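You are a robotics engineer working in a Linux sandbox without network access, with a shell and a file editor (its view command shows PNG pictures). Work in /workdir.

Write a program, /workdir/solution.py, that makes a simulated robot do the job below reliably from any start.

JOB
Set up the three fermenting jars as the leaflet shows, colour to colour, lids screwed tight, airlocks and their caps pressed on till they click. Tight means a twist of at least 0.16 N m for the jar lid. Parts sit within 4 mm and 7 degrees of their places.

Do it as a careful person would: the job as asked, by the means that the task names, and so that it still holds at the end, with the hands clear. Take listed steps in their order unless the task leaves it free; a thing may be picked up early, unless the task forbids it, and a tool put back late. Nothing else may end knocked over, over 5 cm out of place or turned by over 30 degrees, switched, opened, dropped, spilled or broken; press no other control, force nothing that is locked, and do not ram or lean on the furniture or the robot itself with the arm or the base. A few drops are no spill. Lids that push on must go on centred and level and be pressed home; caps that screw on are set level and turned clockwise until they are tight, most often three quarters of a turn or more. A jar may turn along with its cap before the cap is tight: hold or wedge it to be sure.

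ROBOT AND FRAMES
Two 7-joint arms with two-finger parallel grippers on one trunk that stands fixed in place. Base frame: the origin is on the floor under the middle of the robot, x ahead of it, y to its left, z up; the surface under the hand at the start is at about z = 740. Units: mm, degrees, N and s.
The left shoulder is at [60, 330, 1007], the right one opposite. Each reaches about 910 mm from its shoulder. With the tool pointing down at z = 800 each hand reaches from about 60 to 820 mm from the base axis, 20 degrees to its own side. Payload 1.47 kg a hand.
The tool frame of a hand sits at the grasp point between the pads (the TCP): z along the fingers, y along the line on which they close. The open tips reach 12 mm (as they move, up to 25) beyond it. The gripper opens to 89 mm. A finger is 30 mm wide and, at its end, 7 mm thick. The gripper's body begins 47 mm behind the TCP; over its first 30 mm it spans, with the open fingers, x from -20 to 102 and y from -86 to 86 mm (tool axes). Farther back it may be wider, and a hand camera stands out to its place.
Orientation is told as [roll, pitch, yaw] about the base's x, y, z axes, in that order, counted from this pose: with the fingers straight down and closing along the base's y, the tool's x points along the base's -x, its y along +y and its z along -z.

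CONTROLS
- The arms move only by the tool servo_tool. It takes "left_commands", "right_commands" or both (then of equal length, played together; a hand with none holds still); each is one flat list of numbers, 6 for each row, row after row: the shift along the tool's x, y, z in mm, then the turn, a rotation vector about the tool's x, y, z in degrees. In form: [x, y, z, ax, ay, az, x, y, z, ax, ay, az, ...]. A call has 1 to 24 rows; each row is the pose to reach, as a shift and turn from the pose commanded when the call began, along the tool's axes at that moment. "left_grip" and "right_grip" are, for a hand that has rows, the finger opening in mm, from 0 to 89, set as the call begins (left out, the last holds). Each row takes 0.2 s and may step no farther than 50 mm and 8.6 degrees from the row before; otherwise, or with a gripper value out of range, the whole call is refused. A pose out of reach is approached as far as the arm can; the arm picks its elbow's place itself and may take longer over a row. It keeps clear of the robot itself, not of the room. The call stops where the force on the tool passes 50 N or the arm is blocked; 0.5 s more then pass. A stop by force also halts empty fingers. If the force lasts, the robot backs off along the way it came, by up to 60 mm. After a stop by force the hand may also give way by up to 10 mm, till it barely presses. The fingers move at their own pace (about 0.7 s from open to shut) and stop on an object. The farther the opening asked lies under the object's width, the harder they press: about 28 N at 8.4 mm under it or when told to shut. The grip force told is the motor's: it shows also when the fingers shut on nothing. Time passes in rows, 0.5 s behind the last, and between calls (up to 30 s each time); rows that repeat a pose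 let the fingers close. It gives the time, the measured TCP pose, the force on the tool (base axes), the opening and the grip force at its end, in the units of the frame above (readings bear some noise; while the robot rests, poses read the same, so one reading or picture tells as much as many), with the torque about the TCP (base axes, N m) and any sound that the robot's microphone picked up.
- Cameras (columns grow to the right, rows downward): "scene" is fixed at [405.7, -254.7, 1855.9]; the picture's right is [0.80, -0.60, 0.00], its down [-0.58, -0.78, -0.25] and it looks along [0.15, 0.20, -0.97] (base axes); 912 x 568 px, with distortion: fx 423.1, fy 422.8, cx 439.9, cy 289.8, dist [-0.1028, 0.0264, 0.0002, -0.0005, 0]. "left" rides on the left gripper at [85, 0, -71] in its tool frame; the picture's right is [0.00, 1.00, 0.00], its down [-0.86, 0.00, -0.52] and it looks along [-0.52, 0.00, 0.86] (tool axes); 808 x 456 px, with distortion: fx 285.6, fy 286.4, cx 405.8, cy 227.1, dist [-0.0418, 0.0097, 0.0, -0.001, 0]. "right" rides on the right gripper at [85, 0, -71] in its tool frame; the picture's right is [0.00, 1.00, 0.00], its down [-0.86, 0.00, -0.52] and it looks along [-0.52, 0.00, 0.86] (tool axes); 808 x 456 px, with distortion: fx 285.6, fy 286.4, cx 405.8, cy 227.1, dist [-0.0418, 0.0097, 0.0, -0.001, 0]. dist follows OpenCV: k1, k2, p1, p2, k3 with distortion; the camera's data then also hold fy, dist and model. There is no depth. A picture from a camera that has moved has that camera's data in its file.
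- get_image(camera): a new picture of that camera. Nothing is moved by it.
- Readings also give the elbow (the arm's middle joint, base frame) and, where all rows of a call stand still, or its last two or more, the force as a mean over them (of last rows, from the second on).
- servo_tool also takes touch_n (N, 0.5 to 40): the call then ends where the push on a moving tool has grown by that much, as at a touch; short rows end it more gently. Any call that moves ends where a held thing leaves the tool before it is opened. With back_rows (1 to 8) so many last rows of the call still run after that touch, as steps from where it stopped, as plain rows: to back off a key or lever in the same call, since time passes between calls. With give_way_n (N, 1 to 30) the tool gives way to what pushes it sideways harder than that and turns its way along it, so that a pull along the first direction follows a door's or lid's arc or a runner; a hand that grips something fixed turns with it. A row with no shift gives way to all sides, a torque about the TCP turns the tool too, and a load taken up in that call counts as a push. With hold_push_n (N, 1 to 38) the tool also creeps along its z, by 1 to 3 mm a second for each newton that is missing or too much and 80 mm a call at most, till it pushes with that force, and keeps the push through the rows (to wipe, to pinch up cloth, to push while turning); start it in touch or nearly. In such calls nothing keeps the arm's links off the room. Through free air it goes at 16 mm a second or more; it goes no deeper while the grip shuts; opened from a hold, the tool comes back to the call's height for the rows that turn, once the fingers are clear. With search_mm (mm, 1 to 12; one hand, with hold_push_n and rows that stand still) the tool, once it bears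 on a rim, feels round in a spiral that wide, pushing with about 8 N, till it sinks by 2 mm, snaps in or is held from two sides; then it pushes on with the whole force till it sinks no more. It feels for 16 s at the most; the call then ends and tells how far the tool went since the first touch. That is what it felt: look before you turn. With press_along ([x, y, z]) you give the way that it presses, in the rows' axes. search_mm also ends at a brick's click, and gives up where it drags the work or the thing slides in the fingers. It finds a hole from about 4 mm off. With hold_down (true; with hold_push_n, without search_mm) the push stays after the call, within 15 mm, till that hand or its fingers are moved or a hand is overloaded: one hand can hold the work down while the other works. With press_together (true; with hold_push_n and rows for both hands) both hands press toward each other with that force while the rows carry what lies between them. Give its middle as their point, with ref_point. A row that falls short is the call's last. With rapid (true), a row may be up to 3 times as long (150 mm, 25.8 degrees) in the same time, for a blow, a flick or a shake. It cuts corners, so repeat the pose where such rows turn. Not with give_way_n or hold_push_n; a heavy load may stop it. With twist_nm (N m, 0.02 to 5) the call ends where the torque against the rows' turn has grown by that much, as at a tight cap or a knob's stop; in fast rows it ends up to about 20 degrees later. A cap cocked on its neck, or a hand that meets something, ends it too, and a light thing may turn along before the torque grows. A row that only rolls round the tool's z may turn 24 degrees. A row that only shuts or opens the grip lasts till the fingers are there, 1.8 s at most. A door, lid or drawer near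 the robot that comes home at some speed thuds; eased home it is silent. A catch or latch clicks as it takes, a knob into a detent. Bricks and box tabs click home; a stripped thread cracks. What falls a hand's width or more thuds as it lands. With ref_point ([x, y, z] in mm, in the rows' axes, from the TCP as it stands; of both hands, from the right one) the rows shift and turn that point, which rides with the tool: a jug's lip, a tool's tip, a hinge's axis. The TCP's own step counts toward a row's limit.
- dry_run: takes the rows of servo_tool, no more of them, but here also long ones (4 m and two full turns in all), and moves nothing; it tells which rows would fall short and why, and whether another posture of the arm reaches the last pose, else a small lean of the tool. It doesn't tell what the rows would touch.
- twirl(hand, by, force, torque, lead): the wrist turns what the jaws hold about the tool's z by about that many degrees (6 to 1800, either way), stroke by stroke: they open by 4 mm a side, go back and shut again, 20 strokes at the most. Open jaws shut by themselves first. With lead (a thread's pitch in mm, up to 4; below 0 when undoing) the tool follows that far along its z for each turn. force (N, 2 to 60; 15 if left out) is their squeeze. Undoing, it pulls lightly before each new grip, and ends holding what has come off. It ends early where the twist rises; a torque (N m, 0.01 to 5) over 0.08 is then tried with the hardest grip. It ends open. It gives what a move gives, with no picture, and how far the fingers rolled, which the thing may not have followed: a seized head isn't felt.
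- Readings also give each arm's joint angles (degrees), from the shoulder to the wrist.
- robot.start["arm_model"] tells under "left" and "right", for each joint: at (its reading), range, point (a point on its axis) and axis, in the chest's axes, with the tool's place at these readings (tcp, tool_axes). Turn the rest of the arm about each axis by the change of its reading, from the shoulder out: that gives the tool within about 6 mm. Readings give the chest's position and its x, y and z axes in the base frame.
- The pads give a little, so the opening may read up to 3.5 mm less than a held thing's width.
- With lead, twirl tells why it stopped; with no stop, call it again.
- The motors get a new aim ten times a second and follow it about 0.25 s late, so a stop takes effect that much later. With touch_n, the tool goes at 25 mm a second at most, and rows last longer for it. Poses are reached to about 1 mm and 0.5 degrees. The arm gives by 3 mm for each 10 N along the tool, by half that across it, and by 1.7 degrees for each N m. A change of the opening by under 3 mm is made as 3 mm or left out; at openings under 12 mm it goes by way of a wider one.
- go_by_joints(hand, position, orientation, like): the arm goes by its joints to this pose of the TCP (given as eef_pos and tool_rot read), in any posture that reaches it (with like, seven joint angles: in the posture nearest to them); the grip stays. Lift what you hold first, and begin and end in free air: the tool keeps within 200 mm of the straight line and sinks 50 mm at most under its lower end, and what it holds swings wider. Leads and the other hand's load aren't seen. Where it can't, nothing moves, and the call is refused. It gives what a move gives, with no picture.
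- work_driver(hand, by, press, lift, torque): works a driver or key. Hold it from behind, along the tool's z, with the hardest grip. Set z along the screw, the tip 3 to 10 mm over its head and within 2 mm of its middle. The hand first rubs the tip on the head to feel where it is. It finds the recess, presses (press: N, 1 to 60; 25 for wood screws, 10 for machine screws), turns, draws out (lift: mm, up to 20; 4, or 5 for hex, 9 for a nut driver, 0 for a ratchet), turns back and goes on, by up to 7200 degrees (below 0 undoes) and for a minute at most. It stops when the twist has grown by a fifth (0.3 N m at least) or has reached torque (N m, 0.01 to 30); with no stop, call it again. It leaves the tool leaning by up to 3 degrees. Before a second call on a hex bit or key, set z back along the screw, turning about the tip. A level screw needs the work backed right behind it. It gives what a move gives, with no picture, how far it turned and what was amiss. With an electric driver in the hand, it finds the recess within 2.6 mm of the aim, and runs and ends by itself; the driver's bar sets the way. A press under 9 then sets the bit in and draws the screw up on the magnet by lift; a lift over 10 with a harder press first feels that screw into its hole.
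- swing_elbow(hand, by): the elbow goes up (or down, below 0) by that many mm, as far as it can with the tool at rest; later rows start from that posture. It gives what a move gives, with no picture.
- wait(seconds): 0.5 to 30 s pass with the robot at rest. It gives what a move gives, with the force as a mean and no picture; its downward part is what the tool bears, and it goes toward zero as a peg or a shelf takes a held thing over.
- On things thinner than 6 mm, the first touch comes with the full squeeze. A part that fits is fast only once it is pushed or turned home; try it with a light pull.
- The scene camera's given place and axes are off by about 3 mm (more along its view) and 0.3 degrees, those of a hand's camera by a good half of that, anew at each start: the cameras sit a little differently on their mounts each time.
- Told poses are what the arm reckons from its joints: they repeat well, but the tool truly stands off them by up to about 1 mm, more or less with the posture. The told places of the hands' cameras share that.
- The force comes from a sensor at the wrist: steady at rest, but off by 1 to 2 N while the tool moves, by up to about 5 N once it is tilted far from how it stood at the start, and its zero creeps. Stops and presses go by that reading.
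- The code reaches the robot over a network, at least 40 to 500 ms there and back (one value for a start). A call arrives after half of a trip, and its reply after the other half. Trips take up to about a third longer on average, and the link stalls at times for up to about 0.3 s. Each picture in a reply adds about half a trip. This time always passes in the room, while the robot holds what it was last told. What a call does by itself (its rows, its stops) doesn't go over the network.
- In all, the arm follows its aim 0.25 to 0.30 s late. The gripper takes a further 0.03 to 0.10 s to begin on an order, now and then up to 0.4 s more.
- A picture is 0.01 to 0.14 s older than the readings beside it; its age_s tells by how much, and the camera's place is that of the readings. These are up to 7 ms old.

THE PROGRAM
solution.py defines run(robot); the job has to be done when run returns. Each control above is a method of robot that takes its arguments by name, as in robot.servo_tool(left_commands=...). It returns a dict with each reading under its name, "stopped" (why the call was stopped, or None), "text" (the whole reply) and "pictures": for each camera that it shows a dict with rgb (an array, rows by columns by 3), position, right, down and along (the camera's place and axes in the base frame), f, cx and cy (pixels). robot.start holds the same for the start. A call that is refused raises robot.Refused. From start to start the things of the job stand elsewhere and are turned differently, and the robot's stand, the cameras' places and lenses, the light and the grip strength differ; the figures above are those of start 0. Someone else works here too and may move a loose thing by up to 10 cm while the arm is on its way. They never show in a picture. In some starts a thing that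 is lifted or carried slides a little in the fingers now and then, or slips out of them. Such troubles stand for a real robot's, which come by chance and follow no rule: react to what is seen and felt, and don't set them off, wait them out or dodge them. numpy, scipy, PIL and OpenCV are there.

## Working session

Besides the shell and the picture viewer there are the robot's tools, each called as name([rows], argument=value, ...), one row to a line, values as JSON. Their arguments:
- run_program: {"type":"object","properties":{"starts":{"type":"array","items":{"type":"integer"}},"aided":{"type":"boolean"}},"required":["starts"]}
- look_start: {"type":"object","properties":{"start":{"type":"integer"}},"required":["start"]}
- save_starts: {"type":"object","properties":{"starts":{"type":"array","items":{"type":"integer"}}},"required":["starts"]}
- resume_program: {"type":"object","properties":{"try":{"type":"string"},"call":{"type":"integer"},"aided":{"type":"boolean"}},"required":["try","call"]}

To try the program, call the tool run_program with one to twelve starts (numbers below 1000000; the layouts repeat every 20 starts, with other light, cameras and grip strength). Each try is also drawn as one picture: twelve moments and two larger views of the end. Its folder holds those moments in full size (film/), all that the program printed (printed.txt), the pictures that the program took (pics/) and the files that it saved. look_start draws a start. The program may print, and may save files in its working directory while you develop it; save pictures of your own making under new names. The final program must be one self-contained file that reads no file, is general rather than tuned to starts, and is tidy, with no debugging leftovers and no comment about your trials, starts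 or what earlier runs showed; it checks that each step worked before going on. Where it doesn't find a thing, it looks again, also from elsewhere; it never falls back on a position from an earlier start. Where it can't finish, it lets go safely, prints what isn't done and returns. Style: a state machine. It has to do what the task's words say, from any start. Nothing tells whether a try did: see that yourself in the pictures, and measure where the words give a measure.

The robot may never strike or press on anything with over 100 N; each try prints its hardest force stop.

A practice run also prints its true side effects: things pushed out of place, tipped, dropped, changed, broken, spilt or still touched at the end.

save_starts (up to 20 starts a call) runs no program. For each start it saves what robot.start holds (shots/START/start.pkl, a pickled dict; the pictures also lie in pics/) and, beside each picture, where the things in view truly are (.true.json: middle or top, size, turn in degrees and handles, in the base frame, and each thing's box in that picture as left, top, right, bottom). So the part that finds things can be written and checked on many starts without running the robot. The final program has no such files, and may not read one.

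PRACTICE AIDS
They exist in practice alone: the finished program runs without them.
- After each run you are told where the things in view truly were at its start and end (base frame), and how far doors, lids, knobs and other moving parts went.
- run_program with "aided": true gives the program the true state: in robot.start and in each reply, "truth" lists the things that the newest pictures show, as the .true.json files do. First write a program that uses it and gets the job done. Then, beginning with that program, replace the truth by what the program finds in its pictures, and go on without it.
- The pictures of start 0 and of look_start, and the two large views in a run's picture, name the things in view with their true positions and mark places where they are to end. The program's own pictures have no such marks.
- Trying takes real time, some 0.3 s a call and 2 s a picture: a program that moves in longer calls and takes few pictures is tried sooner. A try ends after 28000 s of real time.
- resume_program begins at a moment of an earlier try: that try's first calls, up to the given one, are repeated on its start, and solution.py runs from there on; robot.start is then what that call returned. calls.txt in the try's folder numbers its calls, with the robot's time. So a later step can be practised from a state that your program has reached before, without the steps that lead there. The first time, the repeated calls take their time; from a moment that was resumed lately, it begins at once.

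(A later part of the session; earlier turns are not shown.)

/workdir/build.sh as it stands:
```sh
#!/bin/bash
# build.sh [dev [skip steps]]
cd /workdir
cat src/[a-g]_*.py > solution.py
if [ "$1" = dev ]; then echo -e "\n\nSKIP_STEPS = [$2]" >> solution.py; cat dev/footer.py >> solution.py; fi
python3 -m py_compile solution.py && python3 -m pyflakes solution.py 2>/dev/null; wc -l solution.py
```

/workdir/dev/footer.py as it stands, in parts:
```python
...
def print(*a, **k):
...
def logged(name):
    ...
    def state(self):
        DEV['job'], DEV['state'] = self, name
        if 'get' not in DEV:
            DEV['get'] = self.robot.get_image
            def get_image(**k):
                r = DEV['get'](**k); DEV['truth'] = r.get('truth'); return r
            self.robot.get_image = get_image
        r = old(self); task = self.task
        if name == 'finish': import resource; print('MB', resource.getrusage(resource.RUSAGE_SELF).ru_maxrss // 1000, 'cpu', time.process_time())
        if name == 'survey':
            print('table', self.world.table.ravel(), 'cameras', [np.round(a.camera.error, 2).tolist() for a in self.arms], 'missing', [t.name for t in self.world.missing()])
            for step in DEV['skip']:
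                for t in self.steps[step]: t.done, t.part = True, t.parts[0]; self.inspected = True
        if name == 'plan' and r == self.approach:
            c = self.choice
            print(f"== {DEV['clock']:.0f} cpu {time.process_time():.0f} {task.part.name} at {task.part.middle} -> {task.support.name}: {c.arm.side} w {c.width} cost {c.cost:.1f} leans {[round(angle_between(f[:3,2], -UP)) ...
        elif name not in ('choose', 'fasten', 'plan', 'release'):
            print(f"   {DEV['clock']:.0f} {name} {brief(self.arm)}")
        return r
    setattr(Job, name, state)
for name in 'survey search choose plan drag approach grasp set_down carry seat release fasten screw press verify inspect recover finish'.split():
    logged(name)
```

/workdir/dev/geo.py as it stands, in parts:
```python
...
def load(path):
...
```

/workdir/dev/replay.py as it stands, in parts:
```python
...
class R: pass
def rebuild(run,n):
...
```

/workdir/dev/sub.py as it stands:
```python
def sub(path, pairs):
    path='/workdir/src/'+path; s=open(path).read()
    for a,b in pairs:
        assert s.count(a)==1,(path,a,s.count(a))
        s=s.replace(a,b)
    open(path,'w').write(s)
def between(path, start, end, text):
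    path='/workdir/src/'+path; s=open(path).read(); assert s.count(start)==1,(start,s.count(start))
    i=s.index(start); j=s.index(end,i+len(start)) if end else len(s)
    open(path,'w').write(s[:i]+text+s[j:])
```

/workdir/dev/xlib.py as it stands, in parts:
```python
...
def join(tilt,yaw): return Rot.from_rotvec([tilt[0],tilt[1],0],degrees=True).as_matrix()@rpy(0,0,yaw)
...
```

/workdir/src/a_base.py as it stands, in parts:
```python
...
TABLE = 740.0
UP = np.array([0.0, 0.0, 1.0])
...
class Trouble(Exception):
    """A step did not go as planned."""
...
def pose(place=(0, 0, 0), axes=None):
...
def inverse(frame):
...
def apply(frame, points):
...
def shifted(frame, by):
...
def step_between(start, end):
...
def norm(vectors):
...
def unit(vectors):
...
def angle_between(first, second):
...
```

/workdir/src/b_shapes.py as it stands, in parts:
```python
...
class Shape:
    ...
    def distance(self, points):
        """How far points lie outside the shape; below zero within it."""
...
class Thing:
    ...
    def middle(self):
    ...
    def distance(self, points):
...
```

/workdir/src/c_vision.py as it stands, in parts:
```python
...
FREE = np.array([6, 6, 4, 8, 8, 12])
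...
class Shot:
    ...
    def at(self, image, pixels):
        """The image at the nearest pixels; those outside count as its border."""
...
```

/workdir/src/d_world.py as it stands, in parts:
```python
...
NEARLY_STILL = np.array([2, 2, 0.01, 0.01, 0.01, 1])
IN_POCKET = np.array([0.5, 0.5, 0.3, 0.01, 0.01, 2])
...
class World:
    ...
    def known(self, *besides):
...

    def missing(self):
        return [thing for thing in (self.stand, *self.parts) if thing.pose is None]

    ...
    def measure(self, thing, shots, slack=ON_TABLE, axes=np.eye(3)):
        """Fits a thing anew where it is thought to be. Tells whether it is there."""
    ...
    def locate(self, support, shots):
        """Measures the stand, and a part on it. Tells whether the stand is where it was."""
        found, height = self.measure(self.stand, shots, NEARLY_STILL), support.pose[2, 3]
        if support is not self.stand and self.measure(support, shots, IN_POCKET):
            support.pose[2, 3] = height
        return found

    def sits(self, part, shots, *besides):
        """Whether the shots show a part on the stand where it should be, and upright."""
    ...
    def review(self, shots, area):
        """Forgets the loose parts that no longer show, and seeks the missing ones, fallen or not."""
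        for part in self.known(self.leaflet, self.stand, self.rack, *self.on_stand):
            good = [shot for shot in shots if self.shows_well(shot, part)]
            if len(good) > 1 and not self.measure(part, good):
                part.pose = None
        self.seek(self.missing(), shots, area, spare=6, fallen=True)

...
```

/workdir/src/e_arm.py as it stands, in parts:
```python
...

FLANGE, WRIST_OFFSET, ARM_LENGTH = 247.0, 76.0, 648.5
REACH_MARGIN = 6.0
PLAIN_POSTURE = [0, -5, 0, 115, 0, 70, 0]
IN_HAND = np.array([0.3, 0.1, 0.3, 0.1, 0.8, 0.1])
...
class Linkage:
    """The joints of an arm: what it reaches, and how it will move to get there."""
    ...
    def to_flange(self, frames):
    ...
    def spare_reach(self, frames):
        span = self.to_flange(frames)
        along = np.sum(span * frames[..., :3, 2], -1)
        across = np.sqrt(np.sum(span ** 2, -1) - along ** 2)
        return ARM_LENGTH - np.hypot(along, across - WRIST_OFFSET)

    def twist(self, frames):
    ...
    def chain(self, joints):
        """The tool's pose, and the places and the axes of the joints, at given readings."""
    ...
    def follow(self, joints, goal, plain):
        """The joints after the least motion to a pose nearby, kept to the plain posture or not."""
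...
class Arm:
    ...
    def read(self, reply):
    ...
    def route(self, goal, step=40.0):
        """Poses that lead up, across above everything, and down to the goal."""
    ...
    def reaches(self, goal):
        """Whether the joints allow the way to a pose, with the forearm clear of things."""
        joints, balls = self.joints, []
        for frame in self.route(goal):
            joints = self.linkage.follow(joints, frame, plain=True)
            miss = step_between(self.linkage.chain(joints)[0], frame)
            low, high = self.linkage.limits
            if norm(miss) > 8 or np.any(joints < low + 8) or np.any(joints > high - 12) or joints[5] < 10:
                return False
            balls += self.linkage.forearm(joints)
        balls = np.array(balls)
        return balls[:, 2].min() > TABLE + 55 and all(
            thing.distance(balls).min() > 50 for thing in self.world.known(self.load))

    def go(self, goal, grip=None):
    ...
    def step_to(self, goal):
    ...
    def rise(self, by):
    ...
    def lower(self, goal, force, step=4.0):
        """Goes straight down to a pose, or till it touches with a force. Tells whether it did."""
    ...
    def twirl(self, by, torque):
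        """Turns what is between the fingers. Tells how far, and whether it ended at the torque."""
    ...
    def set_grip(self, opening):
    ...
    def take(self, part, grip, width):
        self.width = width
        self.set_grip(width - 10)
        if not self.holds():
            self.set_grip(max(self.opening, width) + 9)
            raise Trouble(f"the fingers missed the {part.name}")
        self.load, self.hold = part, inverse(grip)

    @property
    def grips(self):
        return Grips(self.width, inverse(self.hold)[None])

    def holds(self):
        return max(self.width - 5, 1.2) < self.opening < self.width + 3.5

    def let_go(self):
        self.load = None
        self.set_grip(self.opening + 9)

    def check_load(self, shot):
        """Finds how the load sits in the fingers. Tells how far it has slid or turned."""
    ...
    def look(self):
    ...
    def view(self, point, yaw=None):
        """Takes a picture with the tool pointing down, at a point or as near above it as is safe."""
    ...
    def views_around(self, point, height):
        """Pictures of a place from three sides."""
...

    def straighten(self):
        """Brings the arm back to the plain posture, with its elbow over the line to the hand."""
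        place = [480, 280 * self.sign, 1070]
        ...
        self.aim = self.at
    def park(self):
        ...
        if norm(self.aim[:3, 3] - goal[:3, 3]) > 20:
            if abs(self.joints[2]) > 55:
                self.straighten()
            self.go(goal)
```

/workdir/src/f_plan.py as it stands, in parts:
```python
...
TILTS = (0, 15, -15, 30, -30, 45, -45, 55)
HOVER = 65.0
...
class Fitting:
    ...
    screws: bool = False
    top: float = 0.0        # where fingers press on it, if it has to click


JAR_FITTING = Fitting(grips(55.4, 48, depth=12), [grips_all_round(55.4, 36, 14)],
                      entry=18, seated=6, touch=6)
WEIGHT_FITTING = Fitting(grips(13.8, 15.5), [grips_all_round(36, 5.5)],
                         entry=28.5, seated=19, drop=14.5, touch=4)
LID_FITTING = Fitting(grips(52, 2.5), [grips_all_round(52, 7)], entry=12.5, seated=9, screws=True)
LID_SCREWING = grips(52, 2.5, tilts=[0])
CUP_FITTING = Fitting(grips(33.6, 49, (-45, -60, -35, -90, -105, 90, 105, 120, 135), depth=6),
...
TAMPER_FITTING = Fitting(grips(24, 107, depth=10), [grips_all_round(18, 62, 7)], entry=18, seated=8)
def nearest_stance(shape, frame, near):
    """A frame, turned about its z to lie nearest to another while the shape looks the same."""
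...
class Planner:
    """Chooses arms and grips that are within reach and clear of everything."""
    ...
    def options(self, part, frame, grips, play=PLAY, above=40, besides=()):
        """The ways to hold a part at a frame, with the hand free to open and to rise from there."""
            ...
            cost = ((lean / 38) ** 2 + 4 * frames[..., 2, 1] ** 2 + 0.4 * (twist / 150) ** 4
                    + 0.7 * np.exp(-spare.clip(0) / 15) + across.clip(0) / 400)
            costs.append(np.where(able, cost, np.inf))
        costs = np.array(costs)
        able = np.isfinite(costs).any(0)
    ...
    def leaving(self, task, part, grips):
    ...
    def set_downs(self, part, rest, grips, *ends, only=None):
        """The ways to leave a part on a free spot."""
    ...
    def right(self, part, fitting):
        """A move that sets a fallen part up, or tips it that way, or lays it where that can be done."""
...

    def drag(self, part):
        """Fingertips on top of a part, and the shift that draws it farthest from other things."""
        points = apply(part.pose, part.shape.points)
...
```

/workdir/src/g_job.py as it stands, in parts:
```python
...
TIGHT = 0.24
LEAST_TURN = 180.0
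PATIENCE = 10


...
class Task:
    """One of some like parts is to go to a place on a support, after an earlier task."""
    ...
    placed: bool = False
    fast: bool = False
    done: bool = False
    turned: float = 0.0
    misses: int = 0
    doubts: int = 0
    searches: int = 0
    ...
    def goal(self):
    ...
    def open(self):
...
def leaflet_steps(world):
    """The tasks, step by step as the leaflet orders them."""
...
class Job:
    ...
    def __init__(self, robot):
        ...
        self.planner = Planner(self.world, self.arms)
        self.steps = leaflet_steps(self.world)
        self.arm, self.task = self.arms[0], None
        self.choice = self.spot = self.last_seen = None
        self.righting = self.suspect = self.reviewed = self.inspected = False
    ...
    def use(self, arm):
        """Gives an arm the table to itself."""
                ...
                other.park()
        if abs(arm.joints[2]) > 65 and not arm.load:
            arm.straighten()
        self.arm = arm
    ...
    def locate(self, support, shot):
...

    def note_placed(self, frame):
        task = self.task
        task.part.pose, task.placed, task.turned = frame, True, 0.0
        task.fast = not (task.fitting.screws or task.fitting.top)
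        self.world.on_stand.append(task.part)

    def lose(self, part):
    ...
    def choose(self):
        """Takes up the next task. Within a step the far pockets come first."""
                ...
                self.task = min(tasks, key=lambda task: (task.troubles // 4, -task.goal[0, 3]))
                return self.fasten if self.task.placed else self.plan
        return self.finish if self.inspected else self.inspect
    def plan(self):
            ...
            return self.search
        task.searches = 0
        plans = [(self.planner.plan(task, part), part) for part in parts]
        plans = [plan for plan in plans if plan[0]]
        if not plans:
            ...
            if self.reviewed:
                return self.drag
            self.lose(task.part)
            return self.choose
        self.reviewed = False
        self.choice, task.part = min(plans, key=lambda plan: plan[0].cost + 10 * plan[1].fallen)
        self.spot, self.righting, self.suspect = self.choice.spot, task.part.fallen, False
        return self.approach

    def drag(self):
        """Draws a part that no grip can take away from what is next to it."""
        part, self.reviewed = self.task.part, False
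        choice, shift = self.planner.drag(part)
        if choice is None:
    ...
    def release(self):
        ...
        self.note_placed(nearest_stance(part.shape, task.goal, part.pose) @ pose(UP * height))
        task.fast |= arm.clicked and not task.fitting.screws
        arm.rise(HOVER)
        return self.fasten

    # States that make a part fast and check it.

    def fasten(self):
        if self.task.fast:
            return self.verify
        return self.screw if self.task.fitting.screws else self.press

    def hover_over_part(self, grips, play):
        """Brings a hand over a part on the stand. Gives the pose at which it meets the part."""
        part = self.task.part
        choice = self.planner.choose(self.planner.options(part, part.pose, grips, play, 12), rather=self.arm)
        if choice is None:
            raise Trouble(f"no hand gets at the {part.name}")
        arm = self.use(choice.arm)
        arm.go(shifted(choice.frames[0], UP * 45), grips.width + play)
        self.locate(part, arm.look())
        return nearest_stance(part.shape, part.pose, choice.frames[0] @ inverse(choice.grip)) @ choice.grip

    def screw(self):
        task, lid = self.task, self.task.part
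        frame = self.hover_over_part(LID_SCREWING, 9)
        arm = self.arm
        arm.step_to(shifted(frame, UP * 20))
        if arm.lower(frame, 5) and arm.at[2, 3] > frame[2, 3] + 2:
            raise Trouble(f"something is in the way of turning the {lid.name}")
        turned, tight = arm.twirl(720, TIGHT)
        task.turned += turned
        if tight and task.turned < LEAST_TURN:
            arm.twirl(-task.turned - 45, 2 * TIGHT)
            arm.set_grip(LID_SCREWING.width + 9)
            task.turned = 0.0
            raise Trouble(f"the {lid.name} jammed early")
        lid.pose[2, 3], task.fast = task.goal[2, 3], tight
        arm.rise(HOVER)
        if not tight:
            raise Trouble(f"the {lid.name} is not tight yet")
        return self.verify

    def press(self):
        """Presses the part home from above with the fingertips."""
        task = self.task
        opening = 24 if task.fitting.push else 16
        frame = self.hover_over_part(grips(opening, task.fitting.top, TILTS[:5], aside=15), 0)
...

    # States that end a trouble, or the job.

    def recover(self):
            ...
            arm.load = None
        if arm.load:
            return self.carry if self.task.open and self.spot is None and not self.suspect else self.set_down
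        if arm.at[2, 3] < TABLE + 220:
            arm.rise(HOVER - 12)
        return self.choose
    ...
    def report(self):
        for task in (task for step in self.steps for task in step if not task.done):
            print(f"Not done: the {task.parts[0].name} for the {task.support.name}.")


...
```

```bash
cd /workdir && rm -rf /tmp/src_018 && cp -r src /tmp/src_018 && cat > /tmp/e.py <<'E'
exec(open('/workdir/dev/sub.py').read())
sub('e_arm.py',[
("FLANGE, WRIST_OFFSET, ARM_LENGTH = 247.0, 76.0, 648.5\n","FLANGE, WRIST_OFFSET, UPPER_ARM, FOREARM = 247.0, 76.0, 297.0, 351.5\n"),
("return ARM_LENGTH - np.hypot(along, across - WRIST_OFFSET)\n",
'''return UPPER_ARM + FOREARM - np.hypot(along, across - WRIST_OFFSET)

    def bend(self, frames):
        """About how far the tool is bent from the forearm, with the elbow up."""
        span, z = self.to_flange(frames), frames[..., :3, 2]
        forearm = span
        for _ in range(3):
            wrist = span - WRIST_OFFSET * unit(np.cross(np.cross(z, forearm), z))
            along = (norm(wrist) + (FOREARM ** 2 - UPPER_ARM ** 2) / norm(wrist))[..., None] / 2
            down = unit(np.cross(np.cross(UP, wrist), wrist))
            forearm = along * unit(wrist) + np.sqrt((FOREARM ** 2 - along ** 2).clip(0)) * down
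        return angle_between(forearm, z)
'''),
("""        joints, balls = self.joints, []
        for frame in self.route(goal):
            joints = self.linkage.follow(joints, frame, plain=True)
            miss = step_between(self.linkage.chain(joints)[0], frame)
            low, high = self.linkage.limits
            if norm(miss) > 8 or np.any(joints < low + 8) or np.any(joints > high - 12) or joints[5] < 10:
                return False
""","""        joints, balls = self.joints, []
        low, high = self.linkage.limits + [[8], [-12]]
        low[5] = LEAST_BEND
        low, high = np.minimum(low, joints - 4), np.maximum(high, joints + 4)
        for frame in self.route(goal):
            joints = self.linkage.follow(joints, frame, plain=True)
            miss = step_between(self.linkage.chain(joints)[0], frame)
            if norm(miss) > 8 or np.any(joints < low) or np.any(joints > high):
                return False
"""),
("REACH_MARGIN = 6.0\n","REACH_MARGIN, LEAST_BEND = 6.0, 10.0\n"),
("""    def straighten(self):
""","""    @property
    def crooked(self):
        return abs(self.joints[2]) > 55 or self.joints[5] < LEAST_BEND

    def straighten(self):
"""),
("            if abs(self.joints[2]) > 55:\n","            if self.crooked:\n"),
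])
sub('d_world.py',[
('''        """Measures the stand, and a part on it. Tells whether the stand is where it was."""
        found, height = self.measure(self.stand, shots, NEARLY_STILL), support.pose[2, 3]
        if support is not self.stand and self.measure(support, shots, IN_POCKET):
            support.pose[2, 3] = height
''','''        """Measures the stand, and a part on it. Tells whether one of them is where it was."""
        found, height = self.measure(self.stand, shots, NEARLY_STILL), support.pose[2, 3]
        if support is not self.stand and self.measure(support, shots, IN_POCKET):
            found, support.pose[2, 3] = True, height
'''),
('''    def missing(self):
''','''    def loose(self, *besides):
        return self.known(self.leaflet, self.stand, self.rack, *self.on_stand, *besides)

    def missing(self):
'''),
("for part in self.known(self.leaflet, self.stand, self.rack, *self.on_stand):","for part in self.loose():"),
])
sub('f_plan.py',[
("""    top: float = 0.0        # where fingers press on it, if it has to click
""","""    top: float = 0.0        # where fingers press on it, if it has to click

    @property
    def fastens(self):
        return self.screws or self.top > 0
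"""),
("LID_SCREWING = grips(52, 2.5, tilts=[0])","LID_SCREWING = [grips(52, 2.5, tilts, aside=0) for tilts in ([0], [2, -2], [4, -4])]"),
("""                    + 0.7 * np.exp(-spare.clip(0) / 15) + across.clip(0) / 400)
""","""                    + 0.7 * np.exp(-spare.clip(0) / 15) + across.clip(0) / 400
                    + 2.5 * np.exp((LEAST_BEND - arm.linkage.bend(frames)) / 7))
"""),
('''    def drag(self, part):
''','''    def blocker(self, task, part):
        """The loose part that leaves no way for another, at its pick or at its place."""
        ends = np.array([part.middle, task.goal[:3, 3]])
        near = sorted(self.world.loose(part), key=lambda other: other.distance(ends).min())[:3]
        poses, found = [other.pose for other in near], None
        for other in near:
            other.pose = None
            if self.plan(task, part):
                found = other
                break
        for other, frame in zip(near, poses):
            other.pose = frame
        return found

    def set_aside(self, part, fitting):
        if part.fallen:
            return self.right(part, fitting)
        start = self.options(part, part.pose, fitting.grips)
        return next(self.set_downs(part, part.shape.rest, fitting.grips, start), None)

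    def drag(self, part):
'''),
])
sub('g_job.py',[
("""    fast: bool = False
    done: bool = False
    turned: float = 0.0
""","""    done: bool = False
    turned: float = 0.0
    vain_presses: int = 0
"""),
("PATIENCE = 10\n","PRESSES = 3\nPATIENCE = 10\n"),
("        if abs(arm.joints[2]) > 65 and not arm.load:\n","        if arm.crooked and not arm.load:\n"),
("""        task.fast = not (task.fitting.screws or task.fitting.top)
""",""),
("""        self.steps = leaflet_steps(self.world)
""","""        self.steps = leaflet_steps(self.world)
        self.tasks = list(itertools.chain(*self.steps))
"""),
("return self.fasten if self.task.placed else self.plan","return self.verify if self.task.placed else self.plan"),
("""        task.searches = 0
        plans = [""","""        task.searches = 0
        self.use(self.arm)
        plans = ["""),
("""                return self.drag
            self.lose(task.part)
            return self.choose
        self.reviewed = False
        self.choice, task.part = min(plans, key=lambda plan: plan[0].cost + 10 * plan[1].fallen)
        self.spot, self.righting, self.suspect = self.choice.spot, task.part.fallen, False
        return self.approach

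    def drag(self):
        \"\"\"Draws a part that no grip can take away from what is next to it.\"\"\"
        part, self.reviewed = self.task.part, False
""","""                return self.make_way
            self.lose(task.part)
            return self.choose
        self.adopt(*min(plans, key=lambda plan: plan[0].cost + 10 * plan[1].fallen))
        return self.approach

    def make_way(self):
        \"\"\"Sets aside a loose part that keeps the hands from the task.\"\"\"
        task, self.reviewed = self.task, False
        other = self.planner.blocker(task, task.part)
        fitting = next((errand.fitting for errand in self.tasks if other in errand.parts), None)
        choice = other and self.planner.set_aside(other, fitting)
        if choice:
            task.troubles += 1
            self.task = Task([other], self.world.stand, (0, 0, 0), fitting, done=True)
            self.adopt(choice, other)
            return self.approach
        if np.isinf(self.planner.leaving(task, task.part, task.fitting.grips).costs).all():
            raise Trouble(f"no hand gets at the place for the {task.part.name}")
        return self.drag

    def drag(self):
        \"\"\"Draws a part that no grip can take away from what is next to it.\"\"\"
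        part = self.task.part
"""),
("""    def note_placed(self, frame):
""","""    def adopt(self, choice, part):
        self.choice, self.spot, self.task.part = choice, choice.spot, part
        self.righting, self.suspect, self.reviewed = part.fallen, False, False

    def note_placed(self, frame):
"""),
("""        task.fast |= arm.clicked and not task.fitting.screws
        arm.rise(HOVER)
        return self.fasten
""","""        task.done = arm.clicked and task.fitting.top > 0
        arm.rise(HOVER)
        if task.done:
            return self.choose
        return self.fasten if task.fitting.fastens else self.verify
"""),
])
between('g_job.py',"    def fasten(self):\n","    # States that end a trouble",'''    def fasten(self):
        return self.screw if self.task.fitting.screws else self.press

    def hover_over_part(self, ways, play):
        """Brings a hand over a part on the stand. Gives the pose at which it meets the part."""
        part, planner = self.task.part, self.planner
        choices = (planner.choose(planner.options(part, part.pose, way, play, 12), rather=self.arm)
                   for way in ways)
        choice = next(filter(None, choices), None)
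        if choice is None:
            raise Trouble(f"no hand gets at the {part.name}")
        arm = self.use(choice.arm)
        arm.go(shifted(choice.frames[0], UP * 45), choice.width + play)
        self.locate(part, arm.look())
        return nearest_stance(part.shape, part.pose, choice.frames[0] @ inverse(choice.grip)) @ choice.grip

    def screw(self):
        """Turns the lid till it is tight; one that is tight too soon is undone again."""
        task, lid = self.task, self.task.part
        frame = self.hover_over_part(LID_SCREWING, 9)
        arm = self.arm
        arm.step_to(shifted(frame, UP * 20))
        if arm.lower(frame, 5) and arm.at[2, 3] > frame[2, 3] + 2:
            raise Trouble(f"something is in the way of turning the {lid.name}")
        turned, tight = arm.twirl(720, TIGHT)
        task.turned += turned
        if tight and task.turned < LEAST_TURN:
            arm.twirl(-task.turned - 45, 2 * TIGHT)
            arm.set_grip(task.fitting.grips.width + 9)
            task.turned = 0.0
            raise Trouble(f"the {lid.name} jammed early")
        if not tight:
            raise Trouble(f"the {lid.name} is not tight yet")
        lid.pose[2, 3], task.done = task.goal[2, 3], True
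        arm.rise(HOVER)
        return self.choose

    def press(self):
        """Feels whether the part sits level, and presses it home with the fingertips."""
        task, part = self.task, self.task.part
        opening = 24 if task.fitting.push else 16
        frame = self.hover_over_part([grips(opening, task.fitting.top, TILTS[:5], aside=15)], 0)
        arm = self.arm
        arm.step_to(shifted(frame, UP * 13))
        arm.clicked = False
        touched = arm.lower(shifted(frame, -6 * UP), 5, step=2)
        proud = arm.at[2, 3] - frame[2, 3]
        if not arm.clicked and (proud > 5 or not touched):
            arm.rise(40)
            part.pose = shifted(part.pose, UP * max(proud / 2, 0))
            return self.take_back
        arm.press()
        task.vain_presses += not arm.clicked
        task.done = arm.clicked or task.vain_presses == PRESSES
        arm.rise(40)
        if not arm.clicked:
            raise Trouble(f"the {part.name} did not click")
        return self.choose

    def verify(self):
        """Looks whether the part sits in its place; if it seems not to, also from other sides."""
        arm, task, part, world = self.arm, self.task, self.task.part, self.world
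        above = part.middle + UP * (part.shape.middle[2] + 70)
        around = [task.support] if task.fitting.drop else []
        if not (world.sits(part, [arm.view(above)], *around)
                or world.sits(part, arm.views_around(above, above[2] - TABLE), *around)):
            return self.take_back
        if task.fitting.fastens:
            return self.fasten
        task.done = True
        return self.choose

    def take_back(self):
        """Counts a part as loose again, so that it is picked or sought anew."""
        task, part = self.task, self.task.part
        self.world.on_stand.remove(part)
        task.placed = False
        if not self.world.measure(part, [self.arm.look()], FREE):
            self.lose(part)
        raise Trouble(f"the {part.name} does not sit in its place")

    def inspect(self):
        """Looks over the stand once more, and takes up again what is not done or no longer sits."""
        self.inspected = True
        shots = self.arm.views_around(self.world.stand.middle, 260)
        for task in self.tasks:
            if task.done and task.part in (self.world.slate, self.world.tamper):
                task.done = self.world.sits(task.part, shots)
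            task.troubles, task.searches = min(task.troubles, PATIENCE // 2), 0
        return self.choose

''')
sub('g_job.py',[
("""        if arm.load:
            return self.carry if""","""        if arm.load:
            if arm.crooked and self.task.troubles > 3:
                arm.straighten()
            return self.carry if"""),
("""        for task in (task for step in self.steps for task in step if not task.done):
            print(f"Not done: the {task.parts[0].name} for the {task.support.name}.")
""","""        for task in self.tasks:
            if not task.done:
                print(f"Not done: the {task.parts[0].name} for the {task.support.name}.")
            elif task.vain_presses == PRESSES:
                print(f"Not done: the {task.part.name} is on, but was not heard to click.")
"""),
])
E
python3 /tmp/e.py && sed -i "s/'survey search choose plan drag approach/'survey search choose plan make_way take_back drag approach/; s/if name == 'plan' and r == self.approach/if name in ('plan', 'make_way') and r == self.approach/" dev/footer.py && ./build.sh dev && export OMP_NUM_THREADS=1 && cat > /tmp/t.py <<'E'
import re
exec(open('/workdir/dev/replay.py').read())
r=R(); r.start=pickle.load(open('/workdir/shots/0/start.pkl','rb'))
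L={s[0]:Linkage(r.start,s) for s in ('left','right')}
E=[]
for f in sorted(glob.glob('/workdir/runs/018_*')):
    T=open(f+'/log.txt').read()
    for m in re.finditer(r'(\d+) (grasp|seat) ([lr]) \[([^\]]*)\] yaw (\S+) lean (\S+) o \S+ j \[([^\]]*)\]',T):
        j=np.array(eval('['+m[7]+']'),float); k=L[m[3]]; tool=k.chain(j)[0]; q=j.copy()
        if j[5]<0: continue
        for fr in [tool]*15: q=k.follow(q,fr,True)
        E.append((q[5],k.bend(tool),j[5]))
E=np.array(E); print(len(E),np.abs(E[:,0]-E[:,1]).mean(),np.abs(E[:,0]-E[:,1]).max()); print(E[E[:,0]<24].round().T)
# cocked cap
for n in (78,79,81):
    shot,w,d,arms,arm=rebuild('018_start15',n); cap=w.caps[2]; w.on_stand.remove(cap); p0=cap.pose.copy()
    cap.pose=shifted(cap.pose,UP*4.2); print(w.measure(cap,[shot],FREE),round(cap.score,2),cap.middle-apply(p0,cap.shape.middle),cap.tipped)
    task=leaflet_steps(w)[5][2]; c=Planner(w,arms).plan(task,cap); print(c.cost,c.arm.side,[angle_between(f[:3,2],-UP).round() for f in c.frames])
shot,w,d,arms,arm=rebuild('018_start16',80)
task=leaflet_steps(w)[6][0]; P=Planner(w,arms); t=time.time(); b=P.blocker(task,w.slate); c=P.set_aside(b,TAMPER_FITTING); print(b.name,c.spot[:3,3],c.cost,time.time()-t)
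E
python3 /tmp/t.py; cat dev/plan_test.py
```

```text
2210 solution.py
357 11.894437069608882 58.08913878550467
[[15. 22. 24. 13. 18.  2. 23. 23. 19. 23. 14. -8. 17. 23. 22. 19. 10. 17. 17. 12. 16. 21. 14. 13. 13. 18. 22. 19.]
 [27. 35. 35. 23. 14. 40. 36. 20. 31. 36. 24. 25. 30. 36. 35. 31. 22. 15. 30. 23. 27. 29. 27. 24. 24. 21. 35. 17.]
 [16. 22. 24.  8. 16.  6. 23. 19. 19. 23. 11. 10. 17. 23. 22. 20.  9. 15. 17. 12. 13. 14. 14. 18. 19. 16. 22. 12.]]
True 0.54 [1.5  0.69 4.71] 11.374555085460434
0.7110492985704222 right [np.float64(11.0), np.float64(0.0)]
True 0.53 [1.28 0.94 4.44] 11.200114279626126
0.7112376301957822 right [np.float64(11.0), np.float64(0.0)]
True 0.55 [2.12 0.96 4.78] 9.621895643863533
0.6882146439235252 right [np.float64(10.0), np.float64(0.0)]
tamper [ 400. -280.  740.] 1.0277671322477204 0.31001877784729004
exec(open('/workdir/dev/replay.py').read())
def build(s):
    r=R(); r.start=pickle.load(open(f'/workdir/shots/{s}/start.pkl','rb')); w=World()
    for t,p in zip(w.things,pickle.load(open(f'/workdir/dev/worlds/w{s}.pkl','rb'))[0]): t.pose=p
    w.table=np.array([(226,1062),(-760,520.)])
    arms=[Arm(r,'left',w),Arm(r,'right',w)]
    for a in arms:
        a.joints=np.array(PLAIN_POSTURE,float); a.at=a.aim=a.linkage.chain(a.joints)[0]
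    return w,arms
def test(s):
    w,arms=build(s); pl=Planner(w,arms); out=[]
    for step in leaflet_steps(w):
      for task in sorted(step,key=lambda t:-t.goal[0,3]):
        part=[p for p in task.parts if p not in w.on_stand][0]
        if part.pose is None: out.append('?'+part.name)
        for k in range(3 if part.pose is not None else 0):
            t0=time.time(); c=pl.plan(task,part)
            if c is None: out.append(f'!!NONE {part.name} {part.middle.round()}'); break
            if c.cost>2 or c.spot is not None: out.append(f"{part.name.split()[-1][:4]}{'>' if c.spot is not None else ''}:{c.arm.side[0]}{angle_between(c.frames[1][:3,2],-UP):.0f}/{c.cost:.1f}"+(f"({time.time()-t0:.0f}s)" if time.time()-t0>4 else ''))
            if c.spot is None: break
            part.pose=c.spot
        part.pose=task.goal; w.on_stand.append(part)
    print(s,' '.join(out),flush=True)
def fallen(s):
    rng=np.random.default_rng(s); out=[]
    w,arms=build(s); pl=Planner(w,arms)
    for step in leaflet_steps(w):
        for task in step[1:]+step[:1]:
            part=[p for p in task.parts if p not in w.on_stand][0]
            if task is step[0] and part.pose is not None:
                home=part.pose
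                for fall in part.shape.falls:
                    part.pose=None
                    while True:
                        f=upright((rng.uniform(400,800),rng.uniform(-450,400),TABLE),rng.uniform(0,360))@fall
                        if min(o.distance(apply(f,part.shape.points)).min() for o in w.known())>25: break
                    part.pose=f; txt=f"{part.name.split()[-1]}{part.tipped:.0f}"
                    for k in range(3):
                        t0=time.time(); c=pl.plan(task,part)
                        if c is None: txt+=f'!!NONE {part.middle.round()}'; break
                        part.pose=c.spot; txt+=f">{part.tipped:.0f}[{angle_between(c.frames[0][:3,2],-UP):.0f},{angle_between(c.frames[1][:3,2],-UP):.0f};{time.time()-t0:.0f}s]"
                        if part.tipped<60: break
                    out.append(txt)
            part.pose=task.goal; w.on_stand.append(part)
    print(s,' '.join(out),flush=True)
if __name__=='__main__':
    for s in map(int,sys.argv[2:]): globals()[sys.argv[1]](s)
```

```bash
cd /workdir && export OMP_NUM_THREADS=1 && cat > /tmp/e.py <<'E'
exec(open('/workdir/dev/sub.py').read())
sub('e_arm.py',[
("        return angle_between(forearm, z)\n","        return angle_between(forearm, z) - FOREARM_SKEW\n"),
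("REACH_MARGIN, LEAST_BEND = 6.0, 10.0\n","FOREARM_SKEW = 12.5\nREACH_MARGIN, LEAST_BEND = 6.0, 10.0\n"),
])
E
python3 /tmp/e.py && python3 /tmp/t.py | head -4; ls dev/worlds | tr '\n' ' '
cat > /tmp/mk.py <<'E'
import pickle,glob,os
for s in range(20):
    if os.path.exists(f'/workdir/dev/worlds/w{s}.pkl'): continue
    for run in sorted(glob.glob(f'/workdir/runs/01[4-9]_start{s}')+glob.glob(f'/workdir/runs/01[4-9]_start{s+20}'))[::-1]:
        f=sorted(glob.glob(run+'/x*_approach.pkl'))
        if f:
            pickle.dump([pickle.load(open(f[0],'rb'))['poses']],open(f'/workdir/dev/worlds/w{s}.pkl','wb')); print(s,run); break
E
python3 /tmp/mk.py; ls dev/worlds | wc -l
```

```text
357 1.837601550631243 70.58913878550467
[[15. 22. 24. 13. 18.  2. 23. 23. 19. 23. 14. -8. 17. 23. 22. 19. 10. 17. 17. 12. 16. 21. 14. 13. 13. 18. 22. 19.]
 [14. 23. 23. 10.  2. 28. 23.  7. 18. 24. 11. 13. 17. 24. 22. 19.  9.  3. 17. 10. 14. 17. 14. 12. 11.  8. 22.  4.]
 [16. 22. 24.  8. 16.  6. 23. 19. 19. 23. 11. 10. 17. 23. 22. 20.  9. 15. 17. 12. 13. 14. 14. 18. 19. 16. 22. 12.]]
w0.pkl w1.pkl w2.pkl w3.pkl w4.pkl w5.pkl w6.pkl w7.pkl w8.pkl w9.pkl 10 /workdir/runs/014_start10
11 /workdir/runs/015_start11
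12 /workdir/runs/015_start12
13 /workdir/runs/018_start13
14 /workdir/runs/018_start14
15 /workdir/runs/018_start15
16 /workdir/runs/018_start16
17 /workdir/runs/018_start17
18 /workdir/runs/018_start18
19 /workdir/runs/018_start19
20
```

```bash
cd /workdir && export OMP_NUM_THREADS=1 && python3 - <<'E'
s=open('/workdir/dev/plan_test.py').read()
s=s.replace("""            if c is None: out.append(f'!!NONE {part.name} {part.middle.round()}'); break
            if c.cost>2""","""            if c is None:
                b=pl.blocker(task,part); out.append(f'!!NONE {part.name} {part.middle.round()} blocker {b and b.name}')
                if b is None: break
                b.pose=pl.set_aside(b,next(t.fitting for st in leaflet_steps(w) for t in st if b in t.parts)).spot; continue
            if c.cost>2""")
s=s.replace("""        part.pose=task.goal; w.on_stand.append(part)
    print(s,' '.join(out),flush=True)
def fallen""","""        part.pose=task.goal; w.on_stand.append(part)
        if task.fitting.screws:
            k=[pl.choose(pl.options(part,part.pose,way,9,12)) is not None for way in LID_SCREWING]
            if not k[0]: out.append(f'SCREW{k}')
    print(s,' '.join(out),flush=True)
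def fallen""")
open('/workdir/dev/plan_test.py','w').write(s)
E
(python3 dev/plan_test.py test 0 1 2 3 4 5 6 7 8 9 > /tmp/p0.txt 2>&1 &) ; python3 dev/plan_test.py test 10 11 12 13 14 15 16 17 18 19 > /tmp/p1.txt 2>&1; sleep 5; cat /tmp/p0.txt /tmp/p1.txt | cut -c1-330
```

```text
0 airl>:l0/6.6 airl:l45/2.9 airl>:r0/7.0 airl:r45/3.0 airl>:r0/6.3 airl:r45/2.9
1 airl:r60/3.5 airl:r45/3.1 airl:r45/3.4
2 weig:l45/3.7 airl:r60/4.3 airl:r45/3.0 airl>:r0/6.3 airl:r45/2.9 cap:r30/2.3 slat:l30/2.9
3 airl:r45/3.5 airl>:r0/8.6 airl:l45/3.0 airl>:r0/6.8 airl:r45/3.0 bell:r45/3.4 slat:l30/4.1
4 ?carrot jar airl:r60/3.4 airl:r45/3.2 airl:r45/3.4
5 jar>:l45/6.3 airl:r45/3.0 airl>:r0/6.4 airl:r45/3.1 airl:r45/3.1
6 weig:l45/3.9 airl:r45/2.9 airl>:r0/6.5 airl:r45/3.2 airl>:r0/6.3 airl:r45/3.2
7 airl>:r0/7.2 airl:r45/2.9 airl:r60/3.6 airl:l60/4.0
8 lid:l30/3.0 airl:r45/3.4 airl:l45/4.5 airl:r45/3.2
9 ?carrot jar airl>:l15/6.5 airl:l45/2.9 airl>:r0/6.7 airl:r45/3.2 airl:r45/3.2
10 airl:l45/3.7 airl>:r0/7.0 airl:l45/3.3 airl>:r0/6.4 airl:l45/3.2
11 airl>:r45/9.5 airl:r45/3.1 airl>:r0/6.2 airl:r45/3.1 airl>:r0/6.1 airl:r45/3.0 slat:r15/2.4
12 airl:r60/3.5 airl:r45/3.0 airl>:r0/6.6 airl:r45/3.0
13 weig:l45/4.4 airl:r45/3.0 airl:r45/3.1 airl:r60/3.7
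14 airl:r60/6.1 airl:l45/4.3 airl:r45/3.0 cap:r45/3.7
15 airl>:r5/1.8 airl:r45/3.6 airl>:r0/8.0 airl:r45/3.2 airl:r35/3.4 bell>:r35/3.5
16 airl>:r0/6.4 airl:l45/2.9 airl>:r0/6.1 airl:r45/3.0 airl:r60/3.6 !!NONE slate [440. 255. 770.] blocker tamper
17 airl>:r0/6.6 airl:r45/3.0 airl:r35/3.2 airl:r35/3.3
18 weig:l45/3.5 !!NONE weight [547. 567. 753.] blocker None airl:r45/3.7 airl:r35/3.4 airl:r60/3.6 slat>:l0/5.5
19 lid:l45/4.1 airl>:l0/6.2 airl:l45/3.0 airl:r45/4.1 airl>:r0/6.8 airl:r45/3.4
```

```bash
cd /workdir && ./build.sh dev
```

```text
2211 solution.py
```

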